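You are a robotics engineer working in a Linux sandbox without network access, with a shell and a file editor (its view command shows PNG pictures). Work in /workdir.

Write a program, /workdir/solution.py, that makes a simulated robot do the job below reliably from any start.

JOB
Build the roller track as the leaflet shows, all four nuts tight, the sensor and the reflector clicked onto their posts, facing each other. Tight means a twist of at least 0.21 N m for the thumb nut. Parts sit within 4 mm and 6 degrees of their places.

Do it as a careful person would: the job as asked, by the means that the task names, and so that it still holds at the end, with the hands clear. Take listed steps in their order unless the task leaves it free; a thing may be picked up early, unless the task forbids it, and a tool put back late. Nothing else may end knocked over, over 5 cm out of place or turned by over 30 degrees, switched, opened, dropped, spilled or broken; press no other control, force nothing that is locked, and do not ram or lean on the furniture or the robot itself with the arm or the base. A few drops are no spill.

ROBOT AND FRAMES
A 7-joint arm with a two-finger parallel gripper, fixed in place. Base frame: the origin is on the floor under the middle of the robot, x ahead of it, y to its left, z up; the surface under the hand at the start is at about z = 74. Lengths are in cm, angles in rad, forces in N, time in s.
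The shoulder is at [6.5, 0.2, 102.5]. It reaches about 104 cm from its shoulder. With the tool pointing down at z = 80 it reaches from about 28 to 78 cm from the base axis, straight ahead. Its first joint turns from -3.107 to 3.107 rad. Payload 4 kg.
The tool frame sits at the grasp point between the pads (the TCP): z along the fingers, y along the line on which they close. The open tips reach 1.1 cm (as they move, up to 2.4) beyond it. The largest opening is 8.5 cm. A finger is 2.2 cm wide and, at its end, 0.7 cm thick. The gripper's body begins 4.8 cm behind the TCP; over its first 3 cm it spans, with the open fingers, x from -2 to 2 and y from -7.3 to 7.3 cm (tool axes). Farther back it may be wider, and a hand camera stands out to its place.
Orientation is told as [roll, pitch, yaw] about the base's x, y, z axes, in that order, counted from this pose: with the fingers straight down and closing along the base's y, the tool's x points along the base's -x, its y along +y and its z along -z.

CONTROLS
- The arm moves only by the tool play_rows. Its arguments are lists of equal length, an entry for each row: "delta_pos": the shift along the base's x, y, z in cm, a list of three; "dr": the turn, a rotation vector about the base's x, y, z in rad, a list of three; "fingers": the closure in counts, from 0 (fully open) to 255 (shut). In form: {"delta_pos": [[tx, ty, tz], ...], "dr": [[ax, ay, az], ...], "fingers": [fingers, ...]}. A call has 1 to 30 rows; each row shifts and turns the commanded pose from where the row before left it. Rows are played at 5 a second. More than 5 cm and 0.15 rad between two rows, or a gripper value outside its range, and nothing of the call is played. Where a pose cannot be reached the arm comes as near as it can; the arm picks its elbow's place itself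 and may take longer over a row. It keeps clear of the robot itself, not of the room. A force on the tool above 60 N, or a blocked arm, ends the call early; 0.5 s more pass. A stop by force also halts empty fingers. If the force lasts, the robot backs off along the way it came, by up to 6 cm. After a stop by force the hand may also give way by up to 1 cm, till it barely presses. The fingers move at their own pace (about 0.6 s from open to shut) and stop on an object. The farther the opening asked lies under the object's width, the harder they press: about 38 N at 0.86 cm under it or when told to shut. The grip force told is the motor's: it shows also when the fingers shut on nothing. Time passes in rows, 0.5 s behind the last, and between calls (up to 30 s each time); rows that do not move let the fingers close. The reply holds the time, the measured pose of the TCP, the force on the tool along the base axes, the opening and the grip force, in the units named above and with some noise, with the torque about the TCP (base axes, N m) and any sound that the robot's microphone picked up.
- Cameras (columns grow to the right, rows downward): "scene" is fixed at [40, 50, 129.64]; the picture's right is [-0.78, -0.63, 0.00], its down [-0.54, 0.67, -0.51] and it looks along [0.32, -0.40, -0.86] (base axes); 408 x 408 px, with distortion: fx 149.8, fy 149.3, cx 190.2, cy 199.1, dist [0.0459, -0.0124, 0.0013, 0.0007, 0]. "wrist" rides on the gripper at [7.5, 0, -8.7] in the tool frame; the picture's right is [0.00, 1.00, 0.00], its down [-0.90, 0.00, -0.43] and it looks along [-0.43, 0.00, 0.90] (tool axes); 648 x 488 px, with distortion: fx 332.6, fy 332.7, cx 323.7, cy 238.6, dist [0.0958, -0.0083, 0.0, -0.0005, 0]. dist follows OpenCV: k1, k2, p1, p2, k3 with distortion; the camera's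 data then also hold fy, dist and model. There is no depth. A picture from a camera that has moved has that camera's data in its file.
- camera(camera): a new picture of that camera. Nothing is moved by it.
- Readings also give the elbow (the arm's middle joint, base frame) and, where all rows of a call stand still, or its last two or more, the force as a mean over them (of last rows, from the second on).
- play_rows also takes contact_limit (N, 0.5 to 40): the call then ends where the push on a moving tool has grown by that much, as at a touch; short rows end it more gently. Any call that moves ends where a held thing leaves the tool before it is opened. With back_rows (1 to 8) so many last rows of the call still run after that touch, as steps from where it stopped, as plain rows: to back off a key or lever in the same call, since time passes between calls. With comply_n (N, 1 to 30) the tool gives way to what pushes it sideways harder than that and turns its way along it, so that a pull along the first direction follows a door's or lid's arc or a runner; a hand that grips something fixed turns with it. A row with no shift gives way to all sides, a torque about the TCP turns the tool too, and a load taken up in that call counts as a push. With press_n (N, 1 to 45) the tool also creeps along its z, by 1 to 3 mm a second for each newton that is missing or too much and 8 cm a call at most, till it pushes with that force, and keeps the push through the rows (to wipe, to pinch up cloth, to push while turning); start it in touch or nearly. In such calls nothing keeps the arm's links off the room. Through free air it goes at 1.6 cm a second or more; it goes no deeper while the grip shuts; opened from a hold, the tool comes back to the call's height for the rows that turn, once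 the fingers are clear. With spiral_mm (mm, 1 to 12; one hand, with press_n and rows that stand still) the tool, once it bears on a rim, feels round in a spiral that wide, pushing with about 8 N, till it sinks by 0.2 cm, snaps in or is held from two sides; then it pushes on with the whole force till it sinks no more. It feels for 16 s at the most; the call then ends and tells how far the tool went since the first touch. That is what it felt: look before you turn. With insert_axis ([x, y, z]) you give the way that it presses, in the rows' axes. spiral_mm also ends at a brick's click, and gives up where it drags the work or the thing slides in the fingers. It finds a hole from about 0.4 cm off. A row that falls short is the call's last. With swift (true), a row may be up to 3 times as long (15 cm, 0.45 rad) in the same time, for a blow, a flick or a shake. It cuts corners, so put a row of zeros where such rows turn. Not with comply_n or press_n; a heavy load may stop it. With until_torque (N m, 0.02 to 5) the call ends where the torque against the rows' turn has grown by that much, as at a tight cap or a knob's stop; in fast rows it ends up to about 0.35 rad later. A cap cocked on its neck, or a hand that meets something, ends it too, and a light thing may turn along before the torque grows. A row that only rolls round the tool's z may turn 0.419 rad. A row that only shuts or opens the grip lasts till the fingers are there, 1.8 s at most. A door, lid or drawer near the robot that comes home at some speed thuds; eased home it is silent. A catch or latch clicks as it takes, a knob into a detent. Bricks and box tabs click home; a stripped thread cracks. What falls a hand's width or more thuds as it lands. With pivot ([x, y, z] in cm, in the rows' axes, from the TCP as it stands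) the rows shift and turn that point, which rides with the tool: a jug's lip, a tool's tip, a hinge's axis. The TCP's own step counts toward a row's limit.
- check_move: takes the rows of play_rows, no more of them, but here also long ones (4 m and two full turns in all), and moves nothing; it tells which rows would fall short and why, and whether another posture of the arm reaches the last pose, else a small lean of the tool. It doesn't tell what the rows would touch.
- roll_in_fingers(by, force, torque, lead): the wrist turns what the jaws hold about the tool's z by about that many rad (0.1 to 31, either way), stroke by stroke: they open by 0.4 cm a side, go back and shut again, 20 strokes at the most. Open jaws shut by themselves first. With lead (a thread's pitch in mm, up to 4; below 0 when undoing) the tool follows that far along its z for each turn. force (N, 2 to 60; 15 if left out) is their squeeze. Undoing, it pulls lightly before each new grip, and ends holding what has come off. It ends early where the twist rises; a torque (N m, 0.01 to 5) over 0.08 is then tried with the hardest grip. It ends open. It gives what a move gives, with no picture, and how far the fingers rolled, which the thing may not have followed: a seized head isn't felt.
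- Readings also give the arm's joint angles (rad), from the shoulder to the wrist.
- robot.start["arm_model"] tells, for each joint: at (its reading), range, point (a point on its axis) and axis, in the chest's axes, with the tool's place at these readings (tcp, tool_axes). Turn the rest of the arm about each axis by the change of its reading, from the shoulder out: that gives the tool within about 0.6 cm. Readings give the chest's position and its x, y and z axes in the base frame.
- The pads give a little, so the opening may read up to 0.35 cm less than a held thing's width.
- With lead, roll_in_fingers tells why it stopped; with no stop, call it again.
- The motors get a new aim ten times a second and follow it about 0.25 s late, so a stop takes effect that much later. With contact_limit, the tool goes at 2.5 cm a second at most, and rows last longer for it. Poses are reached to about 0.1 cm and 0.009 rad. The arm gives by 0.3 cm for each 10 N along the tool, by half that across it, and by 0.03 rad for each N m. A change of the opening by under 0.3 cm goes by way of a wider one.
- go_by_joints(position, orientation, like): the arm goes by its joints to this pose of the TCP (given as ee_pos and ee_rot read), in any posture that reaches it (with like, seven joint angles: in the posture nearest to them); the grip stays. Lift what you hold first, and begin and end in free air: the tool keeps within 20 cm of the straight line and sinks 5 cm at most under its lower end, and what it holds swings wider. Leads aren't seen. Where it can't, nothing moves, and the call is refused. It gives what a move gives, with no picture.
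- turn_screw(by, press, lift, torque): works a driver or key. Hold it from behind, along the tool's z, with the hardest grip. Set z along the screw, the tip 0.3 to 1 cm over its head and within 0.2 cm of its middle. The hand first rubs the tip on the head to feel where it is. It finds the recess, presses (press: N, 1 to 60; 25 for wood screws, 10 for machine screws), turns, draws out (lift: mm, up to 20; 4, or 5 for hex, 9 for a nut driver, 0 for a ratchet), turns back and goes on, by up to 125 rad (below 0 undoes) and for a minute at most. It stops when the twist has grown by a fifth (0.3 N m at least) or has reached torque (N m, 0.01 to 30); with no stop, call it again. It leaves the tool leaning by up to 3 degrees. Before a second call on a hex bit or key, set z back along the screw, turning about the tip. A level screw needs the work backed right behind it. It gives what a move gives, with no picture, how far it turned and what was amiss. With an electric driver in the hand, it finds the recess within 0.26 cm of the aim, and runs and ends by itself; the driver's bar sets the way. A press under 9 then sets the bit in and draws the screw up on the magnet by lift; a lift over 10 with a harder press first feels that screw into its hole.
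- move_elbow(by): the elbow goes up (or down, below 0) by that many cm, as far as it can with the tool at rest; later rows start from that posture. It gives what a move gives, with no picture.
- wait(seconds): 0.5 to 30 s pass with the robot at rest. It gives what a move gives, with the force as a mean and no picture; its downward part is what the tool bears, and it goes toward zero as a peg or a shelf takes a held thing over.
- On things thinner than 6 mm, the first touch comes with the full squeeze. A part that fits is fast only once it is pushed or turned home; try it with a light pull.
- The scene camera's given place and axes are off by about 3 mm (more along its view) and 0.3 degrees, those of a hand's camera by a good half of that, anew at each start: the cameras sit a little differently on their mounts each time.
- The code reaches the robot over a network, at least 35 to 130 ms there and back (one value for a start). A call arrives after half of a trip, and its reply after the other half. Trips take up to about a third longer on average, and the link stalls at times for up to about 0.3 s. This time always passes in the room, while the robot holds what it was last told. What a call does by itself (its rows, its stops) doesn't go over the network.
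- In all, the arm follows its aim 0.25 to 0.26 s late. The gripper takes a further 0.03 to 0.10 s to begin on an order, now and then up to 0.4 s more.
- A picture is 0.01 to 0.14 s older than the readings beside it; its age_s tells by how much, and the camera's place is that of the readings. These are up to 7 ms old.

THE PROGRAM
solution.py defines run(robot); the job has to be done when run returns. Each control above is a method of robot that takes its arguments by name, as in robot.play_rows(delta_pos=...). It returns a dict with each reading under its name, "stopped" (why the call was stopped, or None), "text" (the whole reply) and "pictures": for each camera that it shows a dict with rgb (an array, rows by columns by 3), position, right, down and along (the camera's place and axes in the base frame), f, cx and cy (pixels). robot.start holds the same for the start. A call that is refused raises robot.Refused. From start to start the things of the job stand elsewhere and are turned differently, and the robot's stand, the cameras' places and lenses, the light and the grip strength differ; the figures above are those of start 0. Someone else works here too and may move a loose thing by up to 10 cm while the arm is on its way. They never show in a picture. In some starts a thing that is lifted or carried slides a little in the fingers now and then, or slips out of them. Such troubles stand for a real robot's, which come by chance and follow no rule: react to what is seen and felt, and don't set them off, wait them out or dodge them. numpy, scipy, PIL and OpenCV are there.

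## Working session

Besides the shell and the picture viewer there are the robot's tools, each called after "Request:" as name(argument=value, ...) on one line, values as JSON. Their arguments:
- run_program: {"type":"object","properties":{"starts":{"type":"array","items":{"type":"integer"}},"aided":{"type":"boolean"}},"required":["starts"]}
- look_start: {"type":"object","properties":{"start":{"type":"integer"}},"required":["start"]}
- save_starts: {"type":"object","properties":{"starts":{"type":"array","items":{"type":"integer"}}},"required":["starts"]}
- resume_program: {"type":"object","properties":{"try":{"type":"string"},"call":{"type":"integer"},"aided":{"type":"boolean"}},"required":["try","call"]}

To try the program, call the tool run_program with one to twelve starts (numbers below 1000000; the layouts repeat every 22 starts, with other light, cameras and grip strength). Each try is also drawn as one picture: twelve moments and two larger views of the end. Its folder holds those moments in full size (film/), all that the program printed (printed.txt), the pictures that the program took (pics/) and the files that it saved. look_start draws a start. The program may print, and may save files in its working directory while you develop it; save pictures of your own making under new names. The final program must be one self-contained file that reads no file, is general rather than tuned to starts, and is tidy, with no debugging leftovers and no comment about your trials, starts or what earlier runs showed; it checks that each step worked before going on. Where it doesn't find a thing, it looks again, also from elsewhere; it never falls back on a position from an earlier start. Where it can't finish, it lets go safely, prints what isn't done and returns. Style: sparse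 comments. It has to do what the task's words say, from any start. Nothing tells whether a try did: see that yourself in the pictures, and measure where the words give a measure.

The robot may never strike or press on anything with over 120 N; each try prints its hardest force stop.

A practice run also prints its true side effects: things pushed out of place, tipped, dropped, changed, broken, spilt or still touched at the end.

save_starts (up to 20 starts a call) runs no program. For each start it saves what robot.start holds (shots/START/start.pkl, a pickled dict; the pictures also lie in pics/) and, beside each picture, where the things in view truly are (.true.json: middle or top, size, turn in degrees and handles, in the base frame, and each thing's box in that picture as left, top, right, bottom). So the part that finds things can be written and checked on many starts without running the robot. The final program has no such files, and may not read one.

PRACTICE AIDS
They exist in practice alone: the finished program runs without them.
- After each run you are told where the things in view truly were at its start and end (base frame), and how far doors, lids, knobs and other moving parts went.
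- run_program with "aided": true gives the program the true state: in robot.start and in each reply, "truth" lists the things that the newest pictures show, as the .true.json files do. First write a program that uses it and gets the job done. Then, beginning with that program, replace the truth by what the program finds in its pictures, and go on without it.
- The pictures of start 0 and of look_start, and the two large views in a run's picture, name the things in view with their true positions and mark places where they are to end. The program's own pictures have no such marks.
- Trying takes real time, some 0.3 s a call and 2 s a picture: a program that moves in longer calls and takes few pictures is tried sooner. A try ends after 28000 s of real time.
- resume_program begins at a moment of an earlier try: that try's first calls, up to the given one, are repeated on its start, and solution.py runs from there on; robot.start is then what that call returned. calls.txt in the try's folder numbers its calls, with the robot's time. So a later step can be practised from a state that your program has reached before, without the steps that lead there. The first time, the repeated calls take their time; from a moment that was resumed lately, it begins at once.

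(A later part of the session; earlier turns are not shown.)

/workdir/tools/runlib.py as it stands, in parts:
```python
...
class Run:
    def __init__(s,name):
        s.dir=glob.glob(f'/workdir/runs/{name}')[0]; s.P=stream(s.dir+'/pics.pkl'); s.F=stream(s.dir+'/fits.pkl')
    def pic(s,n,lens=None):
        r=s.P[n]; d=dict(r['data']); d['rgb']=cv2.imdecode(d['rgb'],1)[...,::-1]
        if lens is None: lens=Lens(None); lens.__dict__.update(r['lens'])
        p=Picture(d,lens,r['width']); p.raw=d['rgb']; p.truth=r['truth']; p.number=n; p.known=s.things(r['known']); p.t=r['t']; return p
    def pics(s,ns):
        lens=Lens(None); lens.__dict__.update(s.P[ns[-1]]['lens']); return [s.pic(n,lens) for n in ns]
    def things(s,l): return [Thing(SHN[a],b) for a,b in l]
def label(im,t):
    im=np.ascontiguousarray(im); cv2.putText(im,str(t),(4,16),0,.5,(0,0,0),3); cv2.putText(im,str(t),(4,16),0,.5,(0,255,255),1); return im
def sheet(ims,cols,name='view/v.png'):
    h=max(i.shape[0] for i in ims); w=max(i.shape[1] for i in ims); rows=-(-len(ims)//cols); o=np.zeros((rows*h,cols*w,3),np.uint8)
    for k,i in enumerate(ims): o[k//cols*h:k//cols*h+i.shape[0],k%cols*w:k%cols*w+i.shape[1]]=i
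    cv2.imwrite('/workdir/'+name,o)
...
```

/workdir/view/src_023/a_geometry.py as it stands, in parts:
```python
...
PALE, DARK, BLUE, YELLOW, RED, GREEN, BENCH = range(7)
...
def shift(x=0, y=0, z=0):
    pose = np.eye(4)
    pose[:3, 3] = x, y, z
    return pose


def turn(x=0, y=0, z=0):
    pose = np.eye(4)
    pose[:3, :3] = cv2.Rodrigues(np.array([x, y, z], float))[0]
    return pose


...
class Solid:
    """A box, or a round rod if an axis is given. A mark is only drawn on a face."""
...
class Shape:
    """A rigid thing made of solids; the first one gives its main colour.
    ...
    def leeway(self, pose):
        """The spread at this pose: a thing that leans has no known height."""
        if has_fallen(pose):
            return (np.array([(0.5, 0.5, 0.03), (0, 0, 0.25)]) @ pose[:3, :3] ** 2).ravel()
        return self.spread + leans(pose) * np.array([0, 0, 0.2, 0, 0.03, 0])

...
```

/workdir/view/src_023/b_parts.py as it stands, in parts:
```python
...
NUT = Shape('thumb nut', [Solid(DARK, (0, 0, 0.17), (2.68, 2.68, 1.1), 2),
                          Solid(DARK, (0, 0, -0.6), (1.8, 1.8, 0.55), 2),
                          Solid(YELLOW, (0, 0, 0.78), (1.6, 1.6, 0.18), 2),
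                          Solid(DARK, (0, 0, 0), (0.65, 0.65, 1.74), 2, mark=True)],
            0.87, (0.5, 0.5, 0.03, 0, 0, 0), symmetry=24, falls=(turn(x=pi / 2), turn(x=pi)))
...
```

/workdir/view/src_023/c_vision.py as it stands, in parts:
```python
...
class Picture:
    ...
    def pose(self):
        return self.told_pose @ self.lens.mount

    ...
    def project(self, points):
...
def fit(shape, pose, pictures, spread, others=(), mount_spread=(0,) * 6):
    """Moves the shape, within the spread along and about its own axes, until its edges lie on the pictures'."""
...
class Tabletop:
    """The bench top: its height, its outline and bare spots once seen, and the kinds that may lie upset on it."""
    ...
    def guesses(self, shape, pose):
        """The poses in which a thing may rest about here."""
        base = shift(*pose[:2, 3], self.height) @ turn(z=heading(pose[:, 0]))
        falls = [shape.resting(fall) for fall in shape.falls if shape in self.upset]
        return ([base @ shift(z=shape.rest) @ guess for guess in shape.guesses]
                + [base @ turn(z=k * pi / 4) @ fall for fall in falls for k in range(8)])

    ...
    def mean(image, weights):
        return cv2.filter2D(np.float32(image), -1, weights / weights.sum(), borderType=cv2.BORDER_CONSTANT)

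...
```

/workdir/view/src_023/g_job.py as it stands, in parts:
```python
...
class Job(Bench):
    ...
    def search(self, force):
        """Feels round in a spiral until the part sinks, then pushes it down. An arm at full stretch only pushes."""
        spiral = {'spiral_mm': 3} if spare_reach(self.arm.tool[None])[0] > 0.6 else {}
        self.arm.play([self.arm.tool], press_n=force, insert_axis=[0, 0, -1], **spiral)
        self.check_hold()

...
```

Request:
run_program(starts=[0,2,6,7,9,10,16,19], aided=true)

```text
start 0: the program ran to its end; ended at 721 s after 344 calls; force stops 0; side effects: none; picture: runs/023_start0/film.png
truly, at the start (base frame, cm): track frame middle [51.1, 6.2, 78.4], turned -87.0 degrees; steel roller middle [30.8, -4.7, 75.2], turned -78.0 degrees; steel roller middle [40.9, -24.6, 76.4], turned -97.0 degrees; steel roller middle [51.9, -25.9, 76.4], turned -97.0 degrees; steel roller middle [62.0, -34.2, 76.3], turned 85.0 degrees; brake roller middle [46.4, -25.2, 76.4], turned -97.0 degrees; steel roller middle [70.2, -12.4, 75.2], turned -91.0 degrees; guide rail middle [49.5, 29.4, 75.1], turned 0.0 degrees; guide rail middle [59.2, 39.0, 75.1], turned -5.0 degrees; end stop middle [32.3, 17.2, 76.7], turned 6.0 degrees; thumb nut middle [56.8, 46.7, 74.9], turned 158.0 degrees; thumb nut middle [45.1, 54.0, 74.9], turned -35.0 degrees; thumb nut middle [64.9, 45.4, 74.9], turned -116.0 degrees; thumb nut middle [73.9, 31.2, 74.9], turned 51.0 degrees; light sensor middle [34.3, 38.0, 76.1], turned -78.0 degrees; reflector middle [37.5, 47.5, 76.1], turned 155.0 degrees
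truly, at the end (base frame, cm): 
nut 1: the thumb nut slipped out of the fingers
Not done: roller 1, roller 2, roller 3, roller 4, roller 5, roller 6, end stop, rail 1, rail 2, nut 1, nut 2, nut 3, nut 4, sensor

start 2: the program ran to its end; ended at 785 s after 348 calls; force stops 0; side effects: none; picture: runs/023_start2/film.png
truly, at the start (base frame, cm): track frame middle [57.6, 0.9, 78.4], turned -93.0 degrees; steel roller middle [32.4, -22.6, 75.2], turned 89.0 degrees; steel roller middle [41.6, -31.1, 76.4], turned -101.0 degrees; steel roller middle [52.4, -33.2, 76.4], turned -101.0 degrees; steel roller middle [57.8, -34.3, 76.4], turned -101.0 degrees; brake roller middle [47.0, -32.2, 76.4], turned -101.0 degrees; steel roller middle [72.0, -38.6, 75.2], turned -155.0 degrees; guide rail middle [45.4, 23.2, 75.1], turned 7.0 degrees; guide rail middle [50.7, 30.1, 75.1], turned -1.0 degrees; end stop middle [34.3, 2.4, 76.7], turned 18.0 degrees; thumb nut middle [51.9, 39.6, 74.9], turned 170.0 degrees; thumb nut middle [68.0, 37.9, 74.9], turned 107.0 degrees; thumb nut middle [32.0, 34.3, 74.9], turned 120.0 degrees; thumb nut middle [34.6, 47.0, 74.9], turned 179.0 degrees; light sensor middle [35.1, 40.7, 76.1], turned 142.0 degrees; reflector middle [61.3, 54.5, 76.1], turned -86.0 degrees
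truly, at the end (base frame, cm): track frame middle [57.6, 0.9, 78.4], turned -93.0 degrees; steel roller middle [32.4, -22.6, 75.2], turned 89.0 degrees; steel roller middle [41.6, -31.1, 76.4], turned -101.0 degrees; steel roller middle [52.4, -33.2, 76.4], turned -101.0 degrees; steel roller middle [57.8, -34.3, 76.4], turned -101.0 degrees; brake roller middle [47.0, -32.2, 76.4], turned -101.0 degrees; steel roller middle [72.0, -38.6, 75.2], turned -155.0 degrees; guide rail middle [45.4, 23.2, 75.1], turned 7.0 degrees; guide rail middle [50.7, 30.1, 75.1], turned -1.0 degrees; end stop middle [34.3, 2.4, 76.7], turned 18.0 degrees; thumb nut middle [51.9, 39.6, 74.9], turned 170.0 degrees; thumb nut middle [68.0, 37.9, 74.9], turned 107.0 degrees; thumb nut middle [32.0, 34.3, 74.9], turned 120.0 degrees; thumb nut middle [42.3, 13.7, 75.4], turned 152.0 degrees; light sensor middle [70.3, -0.3, 82.9], turned -93.0 degrees; reflector middle [61.3, 54.5, 76.1], turned -86.0 degrees
sensor: no light sensor is in sight
Not done: roller 1, roller 2, roller 3, roller 4, roller 5, roller 6, end stop, rail 1, rail 2, nut 1, nut 2, nut 3, nut 4, reflector

start 6: the program ran to its end; ended at 888 s after 403 calls; force stops 0; side effects: none; picture: runs/023_start6/film.png
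truly, at the start (base frame, cm): track frame middle [53.7, -8.2, 78.4], turned -91.0 degrees; steel roller middle [47.3, -29.4, 75.2], turned 179.0 degrees; steel roller middle [40.2, -43.0, 76.4], turned -102.0 degrees; steel roller middle [67.6, -50.3, 75.2], turned 89.0 degrees; steel roller middle [55.0, -53.3, 76.3], turned -101.0 degrees; brake roller middle [45.6, -44.1, 76.4], turned -102.0 degrees; steel roller middle [61.7, -47.4, 76.4], turned -102.0 degrees; guide rail middle [55.3, 12.9, 75.1], turned -7.0 degrees; guide rail middle [58.0, 20.2, 75.1], turned -5.0 degrees; end stop middle [33.8, -1.6, 76.7], turned -26.0 degrees; thumb nut middle [44.8, 36.5, 74.9], turned -100.0 degrees; thumb nut middle [37.6, 17.1, 74.9], turned 12.0 degrees; thumb nut middle [39.5, 34.2, 74.9], turned -59.0 degrees; thumb nut middle [52.8, 27.7, 74.9], turned 18.0 degrees; light sensor middle [55.9, 33.0, 76.1], turned -166.0 degrees; reflector middle [66.1, 35.3, 76.1], turned -91.0 degrees
truly, at the end (base frame, cm): track frame middle [53.7, -8.2, 78.4], turned -91.0 degrees; steel roller middle [47.3, -29.4, 75.2], turned 179.0 degrees; steel roller middle [40.2, -43.0, 76.4], turned -102.0 degrees; steel roller middle [67.6, -50.3, 75.2], turned 89.0 degrees; steel roller middle [55.0, -53.3, 76.3], turned -101.0 degrees; brake roller middle [45.6, -44.1, 76.4], turned -102.0 degrees; steel roller middle [61.7, -47.4, 76.4], turned -102.0 degrees; guide rail middle [55.3, 12.9, 75.1], turned -7.0 degrees; guide rail middle [58.0, 20.2, 75.1], turned -5.0 degrees; end stop middle [33.8, -1.6, 76.7], turned -26.0 degrees; thumb nut middle [42.0, 28.1, 74.9], turned 40.0 degrees; thumb nut middle [37.6, 17.1, 74.9], turned 12.0 degrees; thumb nut middle [39.5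, 34.2, 74.9], turned -59.0 degrees; thumb nut middle [45.6, 28.6, 74.9], turned 109.0 degrees; light sensor middle [55.9, 33.0, 76.1], turned -166.0 degrees; reflector middle [41.3, -8.6, 82.9], turned -91.0 degrees
reflector: something is in the way of the fingers at the reflector
reflector: no way was found to grip the reflector
reflector: something is in the way of the fingers at the reflector
reflector: no way was found to grip the reflector
Not done: roller 1, roller 2, roller 3, roller 4, roller 5, roller 6, end stop, rail 1, rail 2, nut 1, nut 2, nut 3, nut 4, sensor

start 7: the program ran to its end; ended at 1218 s after 493 calls; force stops 0; side effects: none; picture: runs/023_start7/film.png
truly, at the start (base frame, cm): track frame middle [53.7, 11.8, 78.4], turned -96.0 degrees; steel roller middle [39.4, -17.3, 76.4], turned -87.0 degrees; steel roller middle [45.0, -21.4, 76.4], turned -88.0 degrees; steel roller middle [56.0, -20.9, 76.4], turned -88.0 degrees; steel roller middle [61.7, -27.1, 76.3], turned -90.0 degrees; brake roller middle [50.5, -21.1, 76.4], turned -88.0 degrees; steel roller middle [74.6, -24.0, 75.2], turned -135.0 degrees; guide rail middle [51.9, 33.1, 75.1], turned 0.0 degrees; guide rail middle [62.0, 43.2, 75.1], turned 2.0 degrees; end stop middle [33.8, 12.2, 76.7], turned 12.0 degrees; thumb nut middle [58.8, 57.2, 74.9], turned -8.0 degrees; thumb nut middle [43.4, 41.5, 74.9], turned -58.0 degrees; thumb nut middle [44.7, 62.6, 74.9], turned -58.0 degrees; thumb nut middle [33.5, 32.5, 74.9], turned -91.0 degrees; light sensor middle [46.1, 68.4, 76.1], turned -179.0 degrees; reflector middle [41.9, 55.2, 76.1], turned 146.0 degrees
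truly, at the end (base frame, cm): track frame middle [53.7, 11.8, 78.4], turned -96.0 degrees; steel roller middle [39.4, -17.3, 76.4], turned -87.0 degrees; steel roller middle [45.0, -21.4, 76.4], turned -88.0 degrees; steel roller middle [56.0, -20.9, 76.4], turned -88.0 degrees; steel roller middle [61.7, -27.1, 76.3], turned -90.0 degrees; brake roller middle [50.5, -21.1, 76.4], turned -88.0 degrees; steel roller middle [74.6, -24.0, 75.2], turned -135.0 degrees; guide rail middle [51.9, 33.1, 75.1], turned 0.0 degrees; guide rail middle [62.0, 43.2, 75.1], turned 2.0 degrees; end stop middle [33.8, 12.2, 76.7], turned 12.0 degrees; thumb nut middle [58.8, 57.2, 74.9], turned -8.0 degrees; thumb nut middle [38.0, 25.9, 75.4], turned 23.0 degrees; thumb nut middle [44.7, 62.6, 74.9], turned -58.0 degrees; thumb nut middle [33.5, 32.5, 74.9], turned -91.0 degrees; light sensor middle [38.4, 48.1, 76.1], turned -50.0 degrees; reflector middle [41.9, 55.2, 76.1], turned 146.0 degrees
sensor: no light sensor is in sight
nut 1: no thumb nut could be gripped for mounting
nut 1: the thumb nut is not where it was
nut 1: the thumb nut is not where it was
nut 1: the thumb nut is not where it was
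nut 1: the thumb nut is not where it was
nut 1: no thumb nut could be gripped for mounting
nut 1: no thumb nut could be gripped for mounting
nut 1: the thumb nut is not where it was
Not done: roller 1, roller 2, roller 3, roller 4, roller 5, roller 6, end stop, rail 1, rail 2, nut 1, nut 2, nut 3, nut 4, reflector, sensor

start 9: the program ran to its end; ended at 544 s after 245 calls; force stops 0; side effects: none; picture: runs/023_start9/film.png
truly, at the start (base frame, cm): track frame middle [50.3, 3.5, 78.4], turned -89.0 degrees; steel roller middle [37.0, -26.2, 76.4], turned -103.0 degrees; steel roller middle [42.3, -27.5, 76.4], turned -103.0 degrees; steel roller middle [53.1, -30.0, 76.4], turned -103.0 degrees; steel roller middle [58.4, -31.2, 76.4], turned -103.0 degrees; brake roller middle [31.3, -22.0, 75.2], turned -85.0 degrees; steel roller middle [68.3, -37.7, 75.2], turned -149.0 degrees; guide rail middle [29.8, 15.8, 75.1], turned 92.0 degrees; guide rail middle [48.9, 58.6, 75.1], turned -87.0 degrees; end stop middle [34.2, 11.0, 76.7], turned 0.0 degrees; thumb nut middle [40.5, 46.6, 74.9], turned 29.0 degrees; thumb nut middle [67.4, 15.7, 74.9], turned 1.0 degrees; thumb nut middle [43.8, 24.2, 74.9], turned 70.0 degrees; thumb nut middle [65.3, 32.1, 74.9], turned -48.0 degrees; light sensor middle [52.3, 40.0, 76.1], turned 73.0 degrees; reflector middle [38.3, 33.0, 76.1], turned 113.0 degrees
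truly, at the end (base frame, cm): track frame middle [50.3, 3.5, 78.4], turned -89.0 degrees; steel roller middle [37.0, -26.2, 76.4], turned -103.0 degrees; steel roller middle [42.3, -27.5, 76.4], turned -103.0 degrees; steel roller middle [53.1, -30.0, 76.4], turned -103.0 degrees; steel roller middle [58.4, -31.2, 76.4], turned -103.0 degrees; brake roller middle [31.3, -22.0, 75.2], turned -85.0 degrees; steel roller middle [68.3, -37.7, 75.2], turned -149.0 degrees; guide rail middle [29.8, 15.8, 75.1], turned 92.0 degrees; guide rail middle [48.9, 58.6, 75.1], turned -87.0 degrees; end stop middle [34.2, 11.0, 76.7], turned 0.0 degrees; thumb nut middle [41.9, 29.9, 75.4], turned -158.0 degrees; thumb nut middle [67.4, 15.7, 74.9], turned 1.0 degrees; thumb nut middle [43.8, 24.2, 74.9], turned 70.0 degrees; thumb nut middle [65.3, 32.1, 74.9], turned -48.0 degrees; light sensor middle [52.3, 40.0, 76.1], turned 73.0 degrees; reflector middle [50.0, 25.8, 76.1], turned -63.0 degrees
Not done: roller 1, roller 2, roller 3, roller 4, roller 5, roller 6, end stop, rail 1, rail 2, nut 1, nut 2, nut 3, nut 4, reflector, sensor

start 10: the program ran to its end; ended at 763 s after 345 calls; force stops 0; side effects: none; picture: runs/023_start10/film.png
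truly, at the start (base frame, cm): track frame middle [30.5, -49.6, 78.4], turned -132.0 degrees; steel roller middle [-5.0, -56.9, 76.4], turned -132.0 degrees; steel roller middle [-0.9, -60.5, 76.4], turned -132.0 degrees; steel roller middle [7.3, -67.9, 76.4], turned -132.0 degrees; steel roller middle [11.4, -71.5, 76.4], turned -132.0 degrees; brake roller middle [3.2, -64.2, 76.4], turned -132.0 degrees; steel roller middle [20.8, -80.6, 75.2], turned -101.0 degrees; guide rail middle [43.4, -32.5, 75.1], turned -41.0 degrees; guide rail middle [50.5, -21.0, 75.1], turned -48.0 degrees; end stop middle [15.4, -36.0, 76.7], turned 149.0 degrees; thumb nut middle [61.8, -14.3, 74.9], turned 7.0 degrees; thumb nut middle [38.6, -5.8, 74.9], turned 109.0 degrees; thumb nut middle [54.1, 4.2, 74.9], turned -6.0 degrees; thumb nut middle [50.9, -29.3, 74.9], turned 13.0 degrees; light sensor middle [54.9, -5.2, 76.1], turned 142.0 degrees; reflector middle [68.6, -20.1, 76.1], turned -1.0 degrees
truly, at the end (base frame, cm): track frame middle [30.5, -49.6, 78.4], turned -132.0 degrees; steel roller middle [-5.0, -56.9, 76.4], turned -132.0 degrees; steel roller middle [-0.9, -60.5, 76.4], turned -132.0 degrees; steel roller middle [7.3, -67.9, 76.4], turned -132.0 degrees; steel roller middle [11.4, -71.5, 76.4], turned -132.0 degrees; brake roller middle [3.2, -64.2, 76.4], turned -132.0 degrees; steel roller middle [20.8, -80.6, 75.2], turned -101.0 degrees; guide rail middle [43.4, -32.5, 75.1], turned -41.0 degrees; guide rail middle [50.5, -21.0, 75.1], turned -48.0 degrees; end stop middle [15.4, -36.0, 76.7], turned 149.0 degrees; thumb nut middle [61.8, -14.3, 74.9], turned 7.0 degrees; thumb nut middle [38.6, -5.8, 74.9], turned 109.0 degrees; thumb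 nut middle [54.1, 4.2, 74.9], turned -6.0 degrees; thumb nut middle [35.8, -45.8, 75.4], turned -45.0 degrees; light sensor middle [39.6, -58.5, 82.9], turned -132.0 degrees; reflector middle [62.0, -21.8, 76.1], turned -83.0 degrees
Not done: roller 1, roller 2, roller 3, roller 4, roller 5, roller 6, end stop, rail 1, rail 2, nut 1, nut 2, nut 3, nut 4, reflector

start 16: the program ran to its end; ended at 540 s after 247 calls; force stops 0; side effects: none; picture: runs/023_start16/film.png
truly, at the start (base frame, cm): track frame middle [56.6, -3.8, 78.4], turned -93.0 degrees; steel roller middle [33.2, -31.0, 76.4], turned -95.0 degrees; steel roller middle [38.6, -31.6, 76.4], turned -95.0 degrees; steel roller middle [49.6, -32.6, 76.4], turned -95.0 degrees; steel roller middle [55.1, -33.1, 76.4], turned -95.0 degrees; brake roller middle [44.1, -32.1, 76.4], turned -95.0 degrees; steel roller middle [70.5, -33.7, 75.2], turned -24.0 degrees; guide rail middle [44.4, 22.8, 75.1], turned -6.0 degrees; guide rail middle [50.8, 29.8, 75.1], turned 5.0 degrees; end stop middle [35.8, 1.1, 76.7], turned 161.0 degrees; thumb nut middle [65.6, 43.4, 74.9], turned 139.0 degrees; thumb nut middle [47.2, 43.8, 74.9], turned -38.0 degrees; thumb nut middle [38.5, 45.5, 74.9], turned 40.0 degrees; thumb nut middle [46.5, 16.6, 74.9], turned -168.0 degrees; light sensor middle [45.0, 49.1, 76.1], turned 98.0 degrees; reflector middle [53.8, 40.1, 76.1], turned 18.0 degrees
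truly, at the end (base frame, cm): track frame middle [56.6, -3.8, 78.4], turned -93.0 degrees; steel roller middle [33.2, -31.0, 76.4], turned -95.0 degrees; steel roller middle [38.6, -31.6, 76.4], turned -95.0 degrees; steel roller middle [49.6, -32.6, 76.4], turned -95.0 degrees; steel roller middle [55.1, -33.1, 76.4], turned -95.0 degrees; brake roller middle [44.1, -32.1, 76.4], turned -95.0 degrees; steel roller middle [70.5, -33.7, 75.2], turned -24.0 degrees; guide rail middle [44.4, 22.8, 75.1], turned -6.0 degrees; guide rail middle [50.8, 29.8, 75.1], turned 5.0 degrees; end stop middle [35.8, 1.1, 76.7], turned 161.0 degrees; thumb nut middle [46.5, 16.6, 74.9], turned -168.0 degrees; reflector middle [44.2, -3.9, 82.9], turned -92.0 degrees; roller rest middle [46.9, -32.3, 75.2], turned -95.0 degrees
Not done: roller 1, roller 2, roller 3, roller 4, roller 5, roller 6, end stop, rail 1, rail 2, nut 1, nut 2, nut 3, nut 4, sensor

start 19: the program ran to its end; ended at 161 s after 70 calls; force stops 0; side effects: none; picture: runs/023_start19/film.png
truly, at the start (base frame, cm): track frame middle [55.1, -3.0, 78.4], turned -88.0 degrees; steel roller middle [40.6, -37.1, 76.4], turned -81.0 degrees; steel roller middle [46.1, -36.3, 76.4], turned -81.0 degrees; steel roller middle [56.9, -34.5, 76.4], turned -81.0 degrees; steel roller middle [62.4, -33.7, 76.4], turned -81.0 degrees; brake roller middle [51.5, -35.4, 76.4], turned -81.0 degrees; steel roller middle [76.1, -33.9, 75.2], turned 60.0 degrees; guide rail middle [59.7, 18.3, 75.1], turned 0.0 degrees; guide rail middle [50.1, 28.9, 75.1], turned 2.0 degrees; end stop middle [37.0, -4.6, 76.7], turned -171.0 degrees; thumb nut middle [56.5, 41.5, 74.9], turned 23.0 degrees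; thumb nut middle [71.1, 24.2, 74.9], turned -155.0 degrees; thumb nut middle [78.5, 37.5, 74.9], turned 67.0 degrees; thumb nut middle [53.8, 48.7, 74.9], turned -105.0 degrees; light sensor middle [73.0, 11.6, 76.1], turned 128.0 degrees; reflector middle [47.1, 41.4, 76.1], turned -45.0 degrees
truly, at the end (base frame, cm): track frame middle [55.1, -3.0, 78.4], turned -88.0 degrees; steel roller middle [40.6, -37.1, 76.4], turned -81.0 degrees; steel roller middle [46.1, -36.3, 76.4], turned -81.0 degrees; steel roller middle [56.9, -34.5, 76.4], turned -81.0 degrees; steel roller middle [62.4, -33.7, 76.4], turned -81.0 degrees; brake roller middle [51.5, -35.4, 76.4], turned -81.0 degrees; steel roller middle [76.1, -33.9, 75.2], turned 60.0 degrees; guide rail middle [59.7, 18.3, 75.1], turned 0.0 degrees; guide rail middle [50.1, 28.9, 75.1], turned 2.0 degrees; end stop middle [37.0, -4.6, 76.7], turned -171.0 degrees; thumb nut middle [55.5, 35.9, 75.4], turned -163.0 degrees; thumb nut middle [71.1, 24.2, 74.9], turned -155.0 degrees; thumb nut middle [78.5, 37.5, 74.9], turned 67.0 degrees; thumb nut middle [53.8, 48.7, 74.9], turned -105.0 degrees; light sensor middle [72.8, 11.2, 76.1], turned 129.0 degrees; reflector middle [47.1, 41.4, 76.1], turned -45.0 degrees
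Not done: roller 1, roller 2, roller 3, roller 4, roller 5, roller 6, end stop, rail 1, rail 2, nut 1, nut 2, nut 3, nut 4, reflector, sensor
```

```bash
cd /workdir; for s in 0 2 6 7 9 10 16 19; do echo "## $s"; grep -E "CASE|STUDY|RESULT|!!|Traceback|Error" runs/023_start$s/log.txt | head -22 | sed -E 's/ err \[[^]]*\] yaw [-0-9.]+//; s/light sensor/sens/; s/thumb nut/nut/; s/reflector/refl/; s/STUDY//; s/, /,/g' | cut -c1-125; done
```

```text
## 0
  141.2 CASE refl fall 1 [38.0,46.0,75.76]
  161.6  refl q 0.65 off 0.06 axis 1 angle 1 up [-1.0,-0.0,0.0] true up [-1.0,0.0,0.0] pics 21 tilt 90
  214.3  refl q 0.94 off 0.38 axis 0 angle 0 up [0.0,0.0,1.0] true up [0.0,0.0,1.0] pics 27 tilt 0
  239.9 RESULT ok refl 1
  246.5 CASE harness failed sens harness: cannot lay
  304.9 CASE nut fall 0 [48.0,48.0,75.34]
  354.8  nut q 0.45 off 0.06 axis 1 angle 90 up [-0.0,1.0,0.0] true up [-1.0,-0.0,0.0] pics 47 tilt 90
  408.4  nut q 0.59 off 0.22 axis 179 angle 179 up [0.0,1.0,0.0] true up [0.0,1.0,0.0] pics 55 tilt 90
  425.1 !! travel the nut slipped out of the fingers
  456.9  nut q 0.47 off 2.65 axis 76 angle 76 up [-0.0,1.0,0.0] true up [0.0,1.0,0.0] pics 62 tilt 90
  505.0  nut q 0.53 off 0.30 axis 0 angle 0 up [0.0,0.0,1.0] true up [0.0,0.0,1.0] pics 68 tilt 180
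  527.5 RESULT ok nut 0
  573.5 CASE refl fall 2 [40.0,46.0,75.76]
  610.4  refl q 0.87 off 0.11 axis 0 angle 0 up [1.0,0.0,0.0] true up [1.0,0.0,0.0] pics 82 tilt 90
  667.5  refl q 0.94 off 0.10 axis 0 angle 0 up [0.0,0.0,1.0] true up [0.0,0.0,1.0] pics 88 tilt 0
  698.4 RESULT ok refl 2
  718.0 !! pick the fingers missed the nut
  718.0 CASE harness failed nut the fingers missed the thumb nut
## 2
  122.6 CASE harness failed refl harness: cannot lay
  182.3 CASE sens fall 4 [44.0,40.0,75.66]
  242.2  sens q 0.66 off 0.10 axis 0 angle 1 up [0.0,-1.0,0.3] true up [0.0,-1.0,0.3] pics 31 tilt 72
  289.2  sens q 0.60 off 0.10 axis 0 angle 1 up [0.0,0.0,1.0] true up [0.0,0.0,1.0] pics 37 tilt 0
  315.3 RESULT ok sens 4
  368.7 CASE nut fall 0 [36.0,42.0,75.34]
  419.5  nut q 0.49 off 0.12 axis 0 angle 135 up [0.0,1.0,0.0] true up [0.7,-0.7,0.0] pics 55 tilt 90
  465.3  nut q 0.69 off 0.20 axis 0 angle 0 up [0.0,0.0,1.0] true up [0.0,0.0,1.0] pics 61 tilt 0
  488.4 RESULT ok nut 0
  548.6 CASE sens fall 4 [40.0,14.0,75.66]
  581.3 !! mount no sens is in sight
  654.0  sens q 0.64 off 0.13 axis 0 angle 1 up [0.0,-1.0,0.3] true up [0.0,-1.0,0.3] pics 89 tilt 72
  714.2  sens q 0.60 off 0.04 axis 0 angle 1 up [0.0,0.0,1.0] true up [0.0,0.0,1.0] pics 95 tilt 0
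  746.5 RESULT ok sens 4
  780.9 CASE harness failed nut harness: cannot lay
## 6
  154.1 CASE refl fall 2 [62.0,28.0,75.76]
  219.6  refl q 0.69 off 0.24 axis 1 angle 1 up [1.0,-0.0,0.0] true up [1.0,0.0,0.0] pics 27 tilt 90
  231.2 !! pick something is in the way of the fingers at the refl
  255.2  refl q 0.70 off 0.25 axis 2 angle 2 up [1.0,-0.0,0.0] true up [1.0,0.0,0.0] pics 32 tilt 90
  311.2  refl q 0.70 off 0.25 axis 2 angle 2 up [1.0,-0.0,0.0] true up [1.0,0.0,0.0] pics 40 tilt 90
  322.2 !! pick something is in the way of the fingers at the refl
  346.3  refl q 0.70 off 0.38 axis 4 angle 4 up [1.0,-0.0,0.0] true up [1.0,0.0,0.0] pics 45 tilt 90
  375.0  refl q 0.71 off 0.40 axis 4 angle 4 up [1.0,-0.0,0.0] true up [1.0,0.0,0.0] pics 49 tilt 90
  438.4  refl q 0.78 off 0.30 axis 0 angle 0 up [0.0,0.0,1.0] true up [0.0,0.0,1.0] pics 56 tilt 0
  454.1 RESULT ok refl 2
  470.2 CASE harness failed sens harness: cannot lay
  525.2 CASE nut fall 0 [46.0,28.0,75.34]
  582.0  nut q 0.48 off 0.14 axis 167 angle 178 up [-0.0,1.0,0.0] true up [0.3,-1.0,0.0] pics 80 tilt 90
  629.0  nut q 0.49 off 0.15 axis 0 angle 0 up [0.0,0.0,1.0] true up [0.0,0.0,1.0] pics 86 tilt 180
  649.1 RESULT ok nut 0
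  709.1 CASE refl fall 1 [48.0,36.0,75.76]
  765.6  refl q 0.72 off 0.23 axis 0 angle 0 up [-1.0,0.0,0.0] true up [-1.0,0.0,0.0] pics 104 tilt 90
  824.9  refl q 0.73 off 0.16 axis 0 angle 1 up [0.0,0.0,1.0] true up [0.0,0.0,1.0] pics 111 tilt 0
  848.9 RESULT ok refl 1
  883.7 CASE harness failed nut harness: cannot lay
## 7
   93.7 CASE harness failed refl harness: cannot lay
  182.6 CASE sens fall 2 [38.0,48.0,75.48]
  297.1  sens q 0.52 off 0.14 axis 0 angle 0 up [1.0,0.0,0.0] true up [1.0,0.0,0.0] pics 39 tilt 90
  345.7  sens q 0.59 off 0.12 axis 0 angle 2 up [0.0,0.0,1.0] true up [0.0,0.0,1.0] pics 45 tilt 0
  368.4 RESULT ok sens 2
  417.3 CASE nut fall 0 [38.0,26.0,75.34]
  605.8  nut q 0.39 off 0.48 axis 90 angle 98 up [-0.0,0.0,-1.0] true up [-0.7,0.7,0.0] pics 89 tilt 90
  613.7 !! pick the nut is not where it was
  670.7  nut q 0.40 off 0.48 axis 90 angle 98 up [-0.0,0.0,-1.0] true up [-0.7,0.7,0.0] pics 100 tilt 90
  679.2 !! pick the nut is not where it was
  773.9  nut q 0.40 off 0.48 axis 90 angle 164 up [-0.0,0.0,-1.0] true up [-0.7,0.7,0.0] pics 119 tilt 90
  783.0 !! pick the nut is not where it was
  817.1  nut q 0.41 off 0.49 axis 90 angle 134 up [-0.0,0.0,-1.0] true up [-0.7,0.7,0.0] pics 126 tilt 90
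  825.7 !! pick the nut is not where it was
 1194.9  nut q 0.39 off 0.49 axis 90 angle 92 up [-0.0,0.0,-1.0] true up [-0.7,0.7,0.0] pics 197 tilt 90
 1203.6 !! pick the nut is not where it was
 1203.6 RESULT FAILED nut 0
 1214.1 CASE harness failed sens harness: cannot lay
## 9
  149.3 CASE refl fall 2 [50.0,26.0,75.76]
  214.5  refl q 0.68 off 0.21 axis 0 angle 0 up [1.0,0.0,0.0] true up [1.0,0.0,0.0] pics 27 tilt 90
  275.9  refl q 0.91 off 0.14 axis 0 angle 1 up [0.0,0.0,1.0] true up [0.0,0.0,1.0] pics 33 tilt 0
  299.3 RESULT ok refl 2
  314.6 CASE harness failed sens harness: cannot lay
  369.9 CASE nut fall 0 [44.0,32.0,75.34]
  431.8  nut q 0.42 off 0.65 axis 177 angle 178 up [0.0,1.0,0.0] true up [-0.9,0.5,0.0] pics 57 tilt 90
  482.5  nut q 0.51 off 0.32 axis 0 angle 0 up [0.0,0.0,1.0] true up [0.0,0.0,1.0] pics 63 tilt 180
  504.8 RESULT ok nut 0
  510.0 CASE harness failed refl harness: cannot lay
  539.9 CASE harness failed nut harness: cannot lay
## 10
  160.9 CASE refl fall 1 [62.0,-22.0,75.76]
  216.7  refl q 0.69 off 0.09 axis 0 angle 0 up [-1.0,0.0,0.0] true up [-1.0,0.0,0.0] pics 31 tilt 90
  280.0  refl q 0.66 off 0.09 axis 0 angle 0 up [0.0,0.0,1.0] true up [0.0,0.0,1.0] pics 38 tilt 0
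  298.3 RESULT ok refl 1
  369.7 CASE sens fall 1 [52.0,-12.0,75.48]
  431.5  sens q 0.56 off 0.12 axis 0 angle 0 up [-1.0,-0.0,0.0] true up [-1.0,0.0,0.0] pics 58 tilt 90
  488.6  sens q 0.76 off 0.51 axis 0 angle 0 up [0.0,0.0,1.0] true up [0.0,0.0,1.0] pics 65 tilt 0
  505.5 RESULT ok sens 1
  548.5 !! pick the nut is not where it was
  548.5 CASE harness failed nut the thumb nut is not where it was
  562.1 CASE harness failed refl harness: cannot lay
  622.3 CASE sens fall 4 [54.0,-12.0,75.66]
  677.0  sens q 0.56 off 0.06 axis 1 angle 1 up [-0.0,-1.0,0.3] true up [0.0,-1.0,0.3] pics 90 tilt 72
  732.7  sens q 0.59 off 0.20 axis 0 angle 0 up [0.0,0.0,1.0] true up [0.0,0.0,1.0] pics 97 tilt 0
  760.8 RESULT ok sens 4
## 16
  152.9 CASE refl fall 1 [54.0,38.0,75.76]
  174.7  refl q 0.71 off 0.06 axis 0 angle 0 up [-1.0,-0.0,0.0] true up [-1.0,0.0,0.0] pics 23 tilt 90
  226.7  refl q 0.60 off 0.02 axis 0 angle 0 up [-1.0,-0.0,0.0] true up [-1.0,0.0,0.0] pics 29 tilt 90
  273.7  refl q 0.95 off 0.09 axis 0 angle 1 up [0.0,0.0,1.0] true up [0.0,0.0,1.0] pics 35 tilt 0
  295.8 RESULT ok refl 1
  302.2 CASE harness failed sens harness: cannot lay
  345.3 !! pick the nut is not where it was
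  345.3 CASE harness failed nut the thumb nut is not where it was
  397.2 CASE refl fall 1 [66.0,22.0,75.76]
  451.0  refl q 0.71 off 0.05 axis 0 angle 0 up [-1.0,-0.0,0.0] true up [-1.0,0.0,0.0] pics 60 tilt 90
  507.7  refl q 0.93 off 0.14 axis 0 angle 0 up [0.0,0.0,1.0] true up [0.0,0.0,1.0] pics 66 tilt 0
  538.7 RESULT ok refl 1
## 19
   93.7 CASE harness failed refl harness: cannot lay
  113.8 !! pick the fingers missed the sens
  113.8 CASE harness failed sens the fingers missed the light sensor
  158.0 !! pick the nut is not where it was
  158.0 CASE harness failed nut the thumb nut is not where it was
```

```bash
cd /workdir/tools && cat > t_crop.py <<'E'
from runlib import *
# t_crop.py name "[(run,first pic),...]" : crops round the true fallen part in four pictures each
ims=[]
for run,n in eval(sys.argv[2]):
    R=Run(run)
    for k in range(n,n+4):
        p=R.pic(k); T=[t for t in p.truth if t['name']==sys.argv[1]]
        t=min(T,key=lambda t:norm(np.array(t['centre'])-p.tool[:3,3])-5*(t['tilt']>20)); c=p.project(np.array(t['centre'],float)).astype(int)
        h=int(sys.argv[3]); im=cv2.copyMakeBorder(np.uint8(p.raw[...,::-1]),h,h,h,h,0)[c[1]:c[1]+2*h,c[0]:c[0]+2*h]
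        ims.append(label(cv2.resize(im,(230,230),interpolation=cv2.INTER_CUBIC),'%s %d t%d'%(run[-3:],k,t['tilt'])))
sheet(ims,4)
E
python t_crop.py "thumb nut" "[('023_start0',47),('023_start7',89),('023_start0',68),('023_start2',61)]" 42
```

```text
(no output)
```

View /workdir/view/v.png

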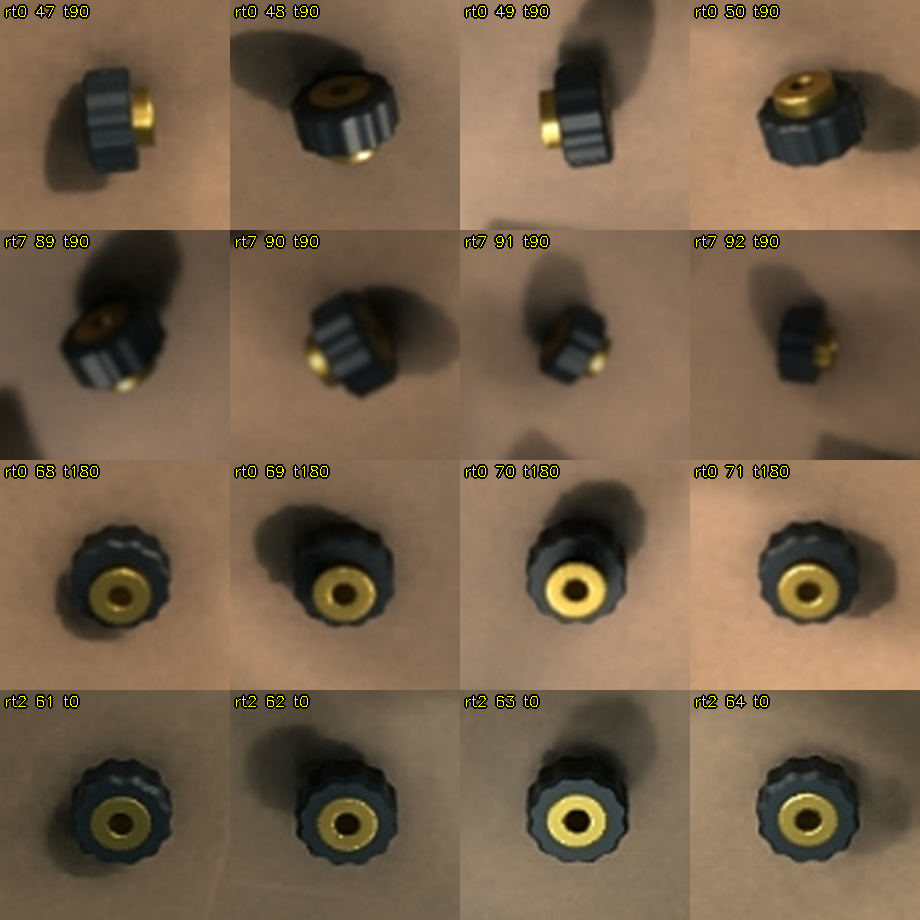

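```bash
cd /workdir/tools && cat > t_nutfit.py <<'E'
from runlib import *
import re
cases=[]
for s in (0,2,6,7,9):
    R=Run(f'023_start{s}')
    for l in open(R.dir+'/log.txt'):
        m=re.search(r'STUDY thumb nut .*pics (\d+) .*tilt (\d+)',l)
        if m and not (s==7 and int(m[1])>89):
            n=int(m[1]); n-=2*(s==7); P=R.pics(range(n,n+4)); T=[t for p in P for t in p.truth if t['name']=='thumb nut']
            t=min(T,key=lambda t:norm(np.array(t['centre'])-P[0].tool[:3,3])-5*(t['tilt']>20))
            cases.append((s,n,P,t,[k for k in P[0].known if norm(k.place-t['centre'])>3]))
def model(lo,hi,neck,boss,d=2.68):
    top=max(hi,boss)
    S=[Solid(DARK,(0,0,(lo+hi)/2),(d,d,hi-lo),2),Solid(YELLOW,(0,0,(lo-.87)/2),(neck,neck,lo+.87),2)]
    S+=[Solid(YELLOW,(0,0,(hi+boss)/2),(1.6,1.6,boss-hi),2)] if boss>hi else [Solid(YELLOW,(0,0,hi),(1.6,1.6,.02),2,mark=True)]
    S+=[Solid(DARK,(0,0,(top-.87)/2),(.65,.65,top+.87),2,mark=True)]
    return Shape('thumb nut',S,.87,(0.5,0.5,0.03,0,0,0),symmetry=24,falls=(turn(x=pi/2),turn(x=pi)))
if __name__=='__main__':
  for par in eval(sys.argv[1]):
    sh=NUT if par is None else model(*par); tb=Tabletop(74.); tb.upset={sh}; o=[]
    for s,n,P,t,known in cases:
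        F=[fit(sh,g,P,sh.leeway(g),known) for g in tb.guesses(sh,shift(*t['centre'])@shift(.2,-.1))]
        b=max(F,key=merit); tl=lambda f:round(np.degrees(np.arccos(np.clip(f.pose[2,2],-1,1)))/90)*90
        r=max((f.quality for f in F if f.pose[:3,2]@b.pose[:3,2]<.7))
        o.append('%d%s %.2f/%.2f d%.2f'%(t['tilt'],'' if tl(b)==t['tilt'] else 'X',b.quality,r,norm(b.place-t['centre'])))
    print(par,' | '.join(o),flush=True)
E
export OMP_NUM_THREADS=1; python t_nutfit.py "[None,(-.38,.72,1.6,.87),(-.35,.85,1.6,0),(-.3,.8,1.55,.87)]" > ../view/f1.txt 2>&1 & python t_nutfit.py "[(-.3,.87,1.55,0),(-.38,.8,1.55,.87),(-.3,.8,1.55,0),(-.25,.8,1.55,.87,2.72)]" > ../view/f2.txt 2>&1; wait; cat ../view/f1.txt ../view/f2.txt
```

```text
None 90 0.45/0.36 d0.10 | 90 0.46/0.46 d0.10 | 90 0.43/0.39 d0.16 | 180X 0.52/0.40 d0.09 | 90 0.49/0.42 d0.06 | 0 0.69/0.45 d0.08 | 90 0.47/0.40 d0.18 | 180X 0.49/0.41 d0.08 | 90 0.38/0.32 d0.07 | 90 0.41/0.37 d0.07 | 180X 0.50/0.39 d0.12
(-0.38, 0.72, 1.6, 0.87) 90 0.59/0.40 d0.10 | 90 0.60/0.37 d0.10 | 90 0.51/0.36 d0.05 | 180 0.63/0.52 d0.10 | 90 0.63/0.42 d0.06 | 0 0.69/0.53 d0.08 | 90 0.55/0.38 d0.10 | 180 0.60/0.49 d0.09 | 90 0.48/0.31 d0.06 | 90 0.47/0.37 d0.07 | 180 0.60/0.50 d0.11
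(-0.35, 0.85, 1.6, 0) 90 0.67/0.46 d0.12 | 90 0.70/0.44 d0.09 | 90 0.57/0.40 d0.08 | 180 0.63/0.58 d0.10 | 90 0.73/0.50 d0.08 | 0 0.74/0.51 d0.09 | 90 0.60/0.41 d0.08 | 180 0.61/0.53 d0.09 | 90 0.51/0.32 d0.06 | 90 0.49/0.38 d0.08 | 180 0.60/0.55 d0.12
(-0.3, 0.8, 1.55, 0.87) 90 0.59/0.39 d0.13 | 90 0.62/0.38 d0.09 | 90 0.52/0.35 d0.07 | 180 0.63/0.50 d0.10 | 90 0.62/0.43 d0.08 | 0 0.69/0.51 d0.09 | 90 0.56/0.35 d0.09 | 180 0.61/0.47 d0.09 | 90 0.51/0.31 d0.07 | 90 0.48/0.35 d0.08 | 180 0.61/0.46 d0.11
(-0.3, 0.87, 1.55, 0) 90 0.66/0.47 d0.14 | 90 0.69/0.44 d0.10 | 90 0.57/0.40 d0.09 | 180 0.63/0.57 d0.10 | 90 0.73/0.51 d0.08 | 0 0.74/0.49 d0.09 | 90 0.61/0.40 d0.09 | 180 0.61/0.53 d0.08 | 90 0.52/0.33 d0.07 | 90 0.49/0.39 d0.09 | 180 0.60/0.54 d0.11
(-0.38, 0.8, 1.55, 0.87) 90 0.59/0.39 d0.12 | 90 0.62/0.36 d0.09 | 90 0.53/0.36 d0.07 | 180 0.63/0.52 d0.10 | 90 0.64/0.44 d0.08 | 0 0.69/0.51 d0.09 | 90 0.56/0.37 d0.09 | 180 0.61/0.47 d0.09 | 90 0.50/0.30 d0.07 | 90 0.48/0.35 d0.07 | 180 0.60/0.48 d0.11
(-0.3, 0.8, 1.55, 0) 90 0.69/0.48 d0.12 | 90 0.70/0.45 d0.09 | 90 0.56/0.40 d0.07 | 180 0.63/0.57 d0.12 | 90 0.73/0.50 d0.08 | 0 0.74/0.50 d0.08 | 90 0.61/0.41 d0.09 | 180 0.60/0.53 d0.11 | 90 0.51/0.32 d0.07 | 90 0.49/0.40 d0.07 | 180 0.59/0.54 d0.13
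(-0.25, 0.8, 1.55, 0.87, 2.72) 90 0.59/0.39 d0.14 | 90 0.61/0.38 d0.08 | 90 0.52/0.35 d0.07 | 180 0.63/0.50 d0.10 | 90 0.61/0.43 d0.06 | 0 0.69/0.51 d0.09 | 90 0.56/0.36 d0.08 | 180 0.61/0.46 d0.09 | 90 0.50/0.31 d0.06 | 90 0.48/0.35 d0.07 | 180 0.61/0.46 d0.10
```

```bash
cd /workdir/tools && cat > t_nut2.py <<'E'
from runlib import *
src=open('t_nutfit.py').read(); exec(src[src.index('def model'):src.index("if __name__")])
M={'old':NUT,'a':model(-.38,.72,1.6,.87),'b':model(-.3,.8,1.55,.87),'c':model(-.35,.85,1.6,0)}; S={}
for d in sorted(sum((glob.glob('/workdir/runs/'+a) for a in sys.argv[1].split(',')),[])):
    if not os.path.exists(d+'/pics.pkl'): continue
    R=Run(os.path.basename(d))
    for f in R.F:
        if f['shape']!='thumb nut' or len(f['pics'])!=1: continue
        p=R.pic(f['pics'][0]); T=[t for t in p.truth if t['name']=='thumb nut']
        if not T: continue
        c=np.array(min(T,key=lambda t:norm(t['centre']-f['found'][:3,3]))['centre'])
        if norm(c-f['found'][:3,3])>1: continue
        for k,sh in M.items():
            t=fit(sh,f['pose'],[p],f['spread'],R.things(f['others'])); S.setdefault((f['who'],k),[]).append((t.quality,*(p.tool[:3,:3].T@(t.place-c))))
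for k,v in sorted(S.items()):
    v=np.array(v); print(k,len(v),'q',np.percentile(v[:,0],(0,10,50)).round(2),'mean',v[:,1:].mean(0).round(3),'sd',v[:,1:].std(0).round(3))
E
export OMP_NUM_THREADS=1; python t_nut2.py "022*,020*"
```

```text
('gauge', 'a') 111 q [0.43 0.51 0.59] mean [-0.076  0.02   0.082] sd [0.081 0.052 0.08 ]
('gauge', 'b') 111 q [0.42 0.51 0.57] mean [-0.064  0.021  0.081] sd [0.091 0.052 0.096]
('gauge', 'c') 111 q [0.47 0.56 0.61] mean [-0.08   0.022  0.091] sd [0.098 0.052 0.113]
('gauge', 'old') 111 q [0.42 0.52 0.59] mean [-0.075  0.02   0.082] sd [0.081 0.052 0.079]
('pick', 'a') 114 q [0.27 0.38 0.59] mean [-0.002  0.021  0.03 ] sd [0.057 0.051 0.008]
('pick', 'b') 114 q [0.28 0.39 0.58] mean [0.007 0.021 0.031] sd [0.056 0.051 0.007]
('pick', 'c') 114 q [0.28 0.39 0.59] mean [-0.005  0.022  0.031] sd [0.057 0.051 0.007]
('pick', 'old') 114 q [0.27 0.38 0.59] mean [-0.002  0.022  0.03 ] sd [0.057 0.051 0.007]
('seen_at', 'a') 91 q [0.57 0.73 0.79] mean [0.003 0.012 0.081] sd [0.062 0.045 0.027]
('seen_at', 'b') 91 q [0.57 0.72 0.78] mean [0.009 0.013 0.084] sd [0.061 0.045 0.027]
('seen_at', 'c') 91 q [0.62 0.77 0.83] mean [-0.005  0.012  0.085] sd [0.062 0.045 0.025]
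('seen_at', 'old') 91 q [0.57 0.73 0.79] mean [0.003 0.012 0.081] sd [0.062 0.045 0.027]
```

```bash
cd /workdir && grep -B14 -m1 "something is in the way" runs/023_start6/log.txt | cut -c1-200; grep -B8 -m1 "missed the light" runs/023_start19/log.txt | cut -c1-200; grep -B3 -m1 "not where" runs/023_start19/log.txt | cut -c1-200;  grep -B22 -m1 "slipped" runs/023_start0/log.txt | cut -c1-200 | tail -12; grep -h -E "joint|falls short|go_by" runs/023*/log.txt | cut -c1-16,100-260 | head -20
```

```text
  206.1   pic 27
  210.6    .83 play_rows [4.71, 2.44, 0.11, 19]  [65.67, 26.91, 88.04] F [-0.6, -0.1, -0.2] Mz 0.0 w 8.51 j3/7 0.387 -0.599  
  210.6   pic 28
  215.1    .85 play_rows [-2.66, 5.13, -0.04, 19]  [62.91, 32.05, 87.96] F [-0.1, 0.0, -0.4] Mz -0.01 w 8.51 j3/7 0.082 0.784  
  215.1   pic 29
  219.6    .87 play_rows [-4.81, -2.37, 0.04, 19]  [58.27, 29.67, 87.99] F [0.4, 0.1, -0.5] Mz -0.01 w 8.51 j3/7 -0.281 2.117  
  219.6   pic 30
  219.6 > inspect reflector q0.69 [61.88, 28.21, 75.77] yaw -101 err [-0.02, 0.01, -0.03] yaw 74.0 tilt 90
  219.6 STUDY reflector q 0.69 off 0.24 axis 1 angle 1 up [1.0, -0.0, 0.0] true up [1.0, 0.0, 0.0] pics 27 err [-0.02, 0.01, -0.03] yaw 74.0 tilt 90
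  228.7    .89 play_rows [3.82, 0.24, -6.83, 16]  [62.15, 30.03, 81.27] F [0.1, -0.2, -0.1] Mz 0.03 w 2.19 j3/7 0.204 0.977  
  228.7   pic 31
  228.7   fit pick reflector pic [31] q 0.95 [61.83, 28.23, 75.77] moved [0.0, -0.05, 0.01] [-0.012, -0.0, 0.0] err [-0.07, 0.03, -0.03] yaw 74.0 tilt 90
  229.5    .91 play_rows [-0.09, -0.1, -0.11, 1]  [62.06, 29.94, 81.14] F [0.3, -1.1, 0.3] Mz -0.01 w 2.19 j3/7 0.202 0.965  
  231.2    .92 play_rows [-0.0, -0.01, -4.08, 14] {'contact_limit': 4.0} [62.0, 29.73, 80.13] F [-0.2, 0.3, 1.0] Mz -0.01 w 2.19 j3/7 0.201 0.955 stopped in row 6: TOUCH 
  231.2 !! pick something is in the way of the fingers at the reflector
  102.2 > inspect light sensor q0.60 [73.21, 11.86, 76.1] yaw 128 err [-0.05, 0.06, 0.0] yaw 128.0 tilt 0
  108.3    .41 play_rows [-1.08, 0.98, -8.38, 20]  [72.15, 12.99, 81.79] F [0.1, -0.5, 0.5] Mz -0.01 w 3.83 j3/7 0.108 1.292  
  108.3   pic 19
  108.3   fit pick light sensor pic [19] q 0.67 [73.2, 11.92, 76.1] moved [0.05, -0.03, -0.0] [0.0, 0.0, -0.014] err [-0.06, 0.11, 0.0] yaw 128.0 tilt 0
  109.2    .43 play_rows [-0.04, 0.0, 0.01, 1]  [72.11, 12.99, 81.7] F [0.1, 0.7, -0.5] Mz -0.04 w 3.83 j3/7 0.108 1.281  
  111.9    .44 play_rows [0.0, 0.0, -3.23, 11] {'contact_limit': 4.0} [72.16, 13.04, 78.59] F [-0.5, 0.3, -0.5] Mz 0.01 w 3.83 j3/7 0.11 1.257  
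  112.8    .45 play_rows [0.0, 0.0, 0.0, 1]  [72.16, 13.05, 78.63] F [0.5, 1.4, 0.3] Mz 0.03 w 2.27 j3/7 0.112 1.255  
  113.8    .46 play_rows [0.0, 0.0, 0.0, 1]  [72.12, 13.01, 78.58] F [0.4, -0.2, 0.4] Mz 0.0 w 3.84 j3/7 0.112 1.253  
  113.8 !! pick the fingers missed the light sensor
  158.0    .67 play_rows [-0.01, 0.02, -4.4, 5]  [56.27, 35.2, 79.98] F [-0.9, 0.1, 0.5] Mz -0.01 w 4.29 j3/7 -0.55 1.321  
  158.0   pic 24
  158.0   fit pick thumb nut pic [24] q 0.13 [55.98, 35.94, 75.35] moved [0.04, 0.0, 0.06] [-0.0, -0.003, 0.0] err [0.48, 0.04, -0.05] yaw -163.0 tilt 90
  158.0 !! pick the thumb nut is not where it was
  414.8   pic 59
  414.8   fit pick thumb nut pic [59] q 0.39 [47.86, 48.21, 75.34] moved [0.03, -0.0, 0.05] [0.0, -0.018, -0.0] err [-0.04, 0.11, -0.06] yaw 124.0 tilt 90
  415.7    .189 play_rows [-0.14, 0.12, 0.07, 1]  [48.41, 48.62, 80.11] F [0.2, -1.2, 0.4] Mz 0.02 w 4.36 j3/7 0.428 -0.192  
  418.6    .190 play_rows [0.01, -0.05, -3.11, 11] {'contact_limit': 4.0} [48.29, 48.79, 77.04] F [-0.8, 0.4, -0.4] Mz 0.0 w 4.36 j3/7 0.421 -0.168  
  419.4    .191 play_rows [0.13, -0.22, -0.04, 1]  [48.41, 48.44, 76.97] F [-0.4, -0.4, 0.0] Mz 0.01 w 4.36 j3/7 0.419 -0.168  
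  420.1    .192 play_rows [0.01, 0.13, 0.03, 1]  [48.48, 48.66, 77.03] F [0.0, 0.4, -0.2] Mz 0.01 w 4.36 j3/7 0.422 -0.185  
  420.9    .193 play_rows [-0.04, -0.06, -0.02, 1]  [48.44, 48.55, 77.02] F [0.9, 0.4, -0.3] Mz 0.01 w 4.36 j3/7 0.422 -0.178  
  421.9    .194 play_rows [0.0, 0.0, 0.0, 1]  [48.4, 48.59, 77.02] F [-0.5, 0.2, -0.1] Mz 0.0 w 2.73 j3/7 0.419 -0.182  
  423.1    .195 play_rows [-0.1, -0.1, 3.0, 3]  [48.41, 48.36, 80.0] F [-0.1, 0.3, -0.7] Mz 0.01 w 2.73 j3/7 0.415 -0.187  
  423.1 > pick cost 6.1 opening 4.3 hold [-0.18, -0.0, 1.8] [64.43, 77.0, 0.07, 0.26, -0.26]
  425.1    .196 play_rows [-0.89, -0.67, 4.05, 30]  [48.39, 48.46, 84.26] F [-1.3, 0.2, 0.4] Mz 0.0 w 0.01 j3/7 0.436 0.113 stopped in row 7: the held thing left the tool; the commanded pose is now th
  425.1 !! travel the thumb nut slipped out of the fingers
    7.9    .1 go  
    6.0    .1 go  
    8.0    .1 go6  
    7.7    .1 go12  
    7.4    .1 go01  
    8.0    .1 go14  
    7.9    .1 go09  
    8.8    .1 go7  
```

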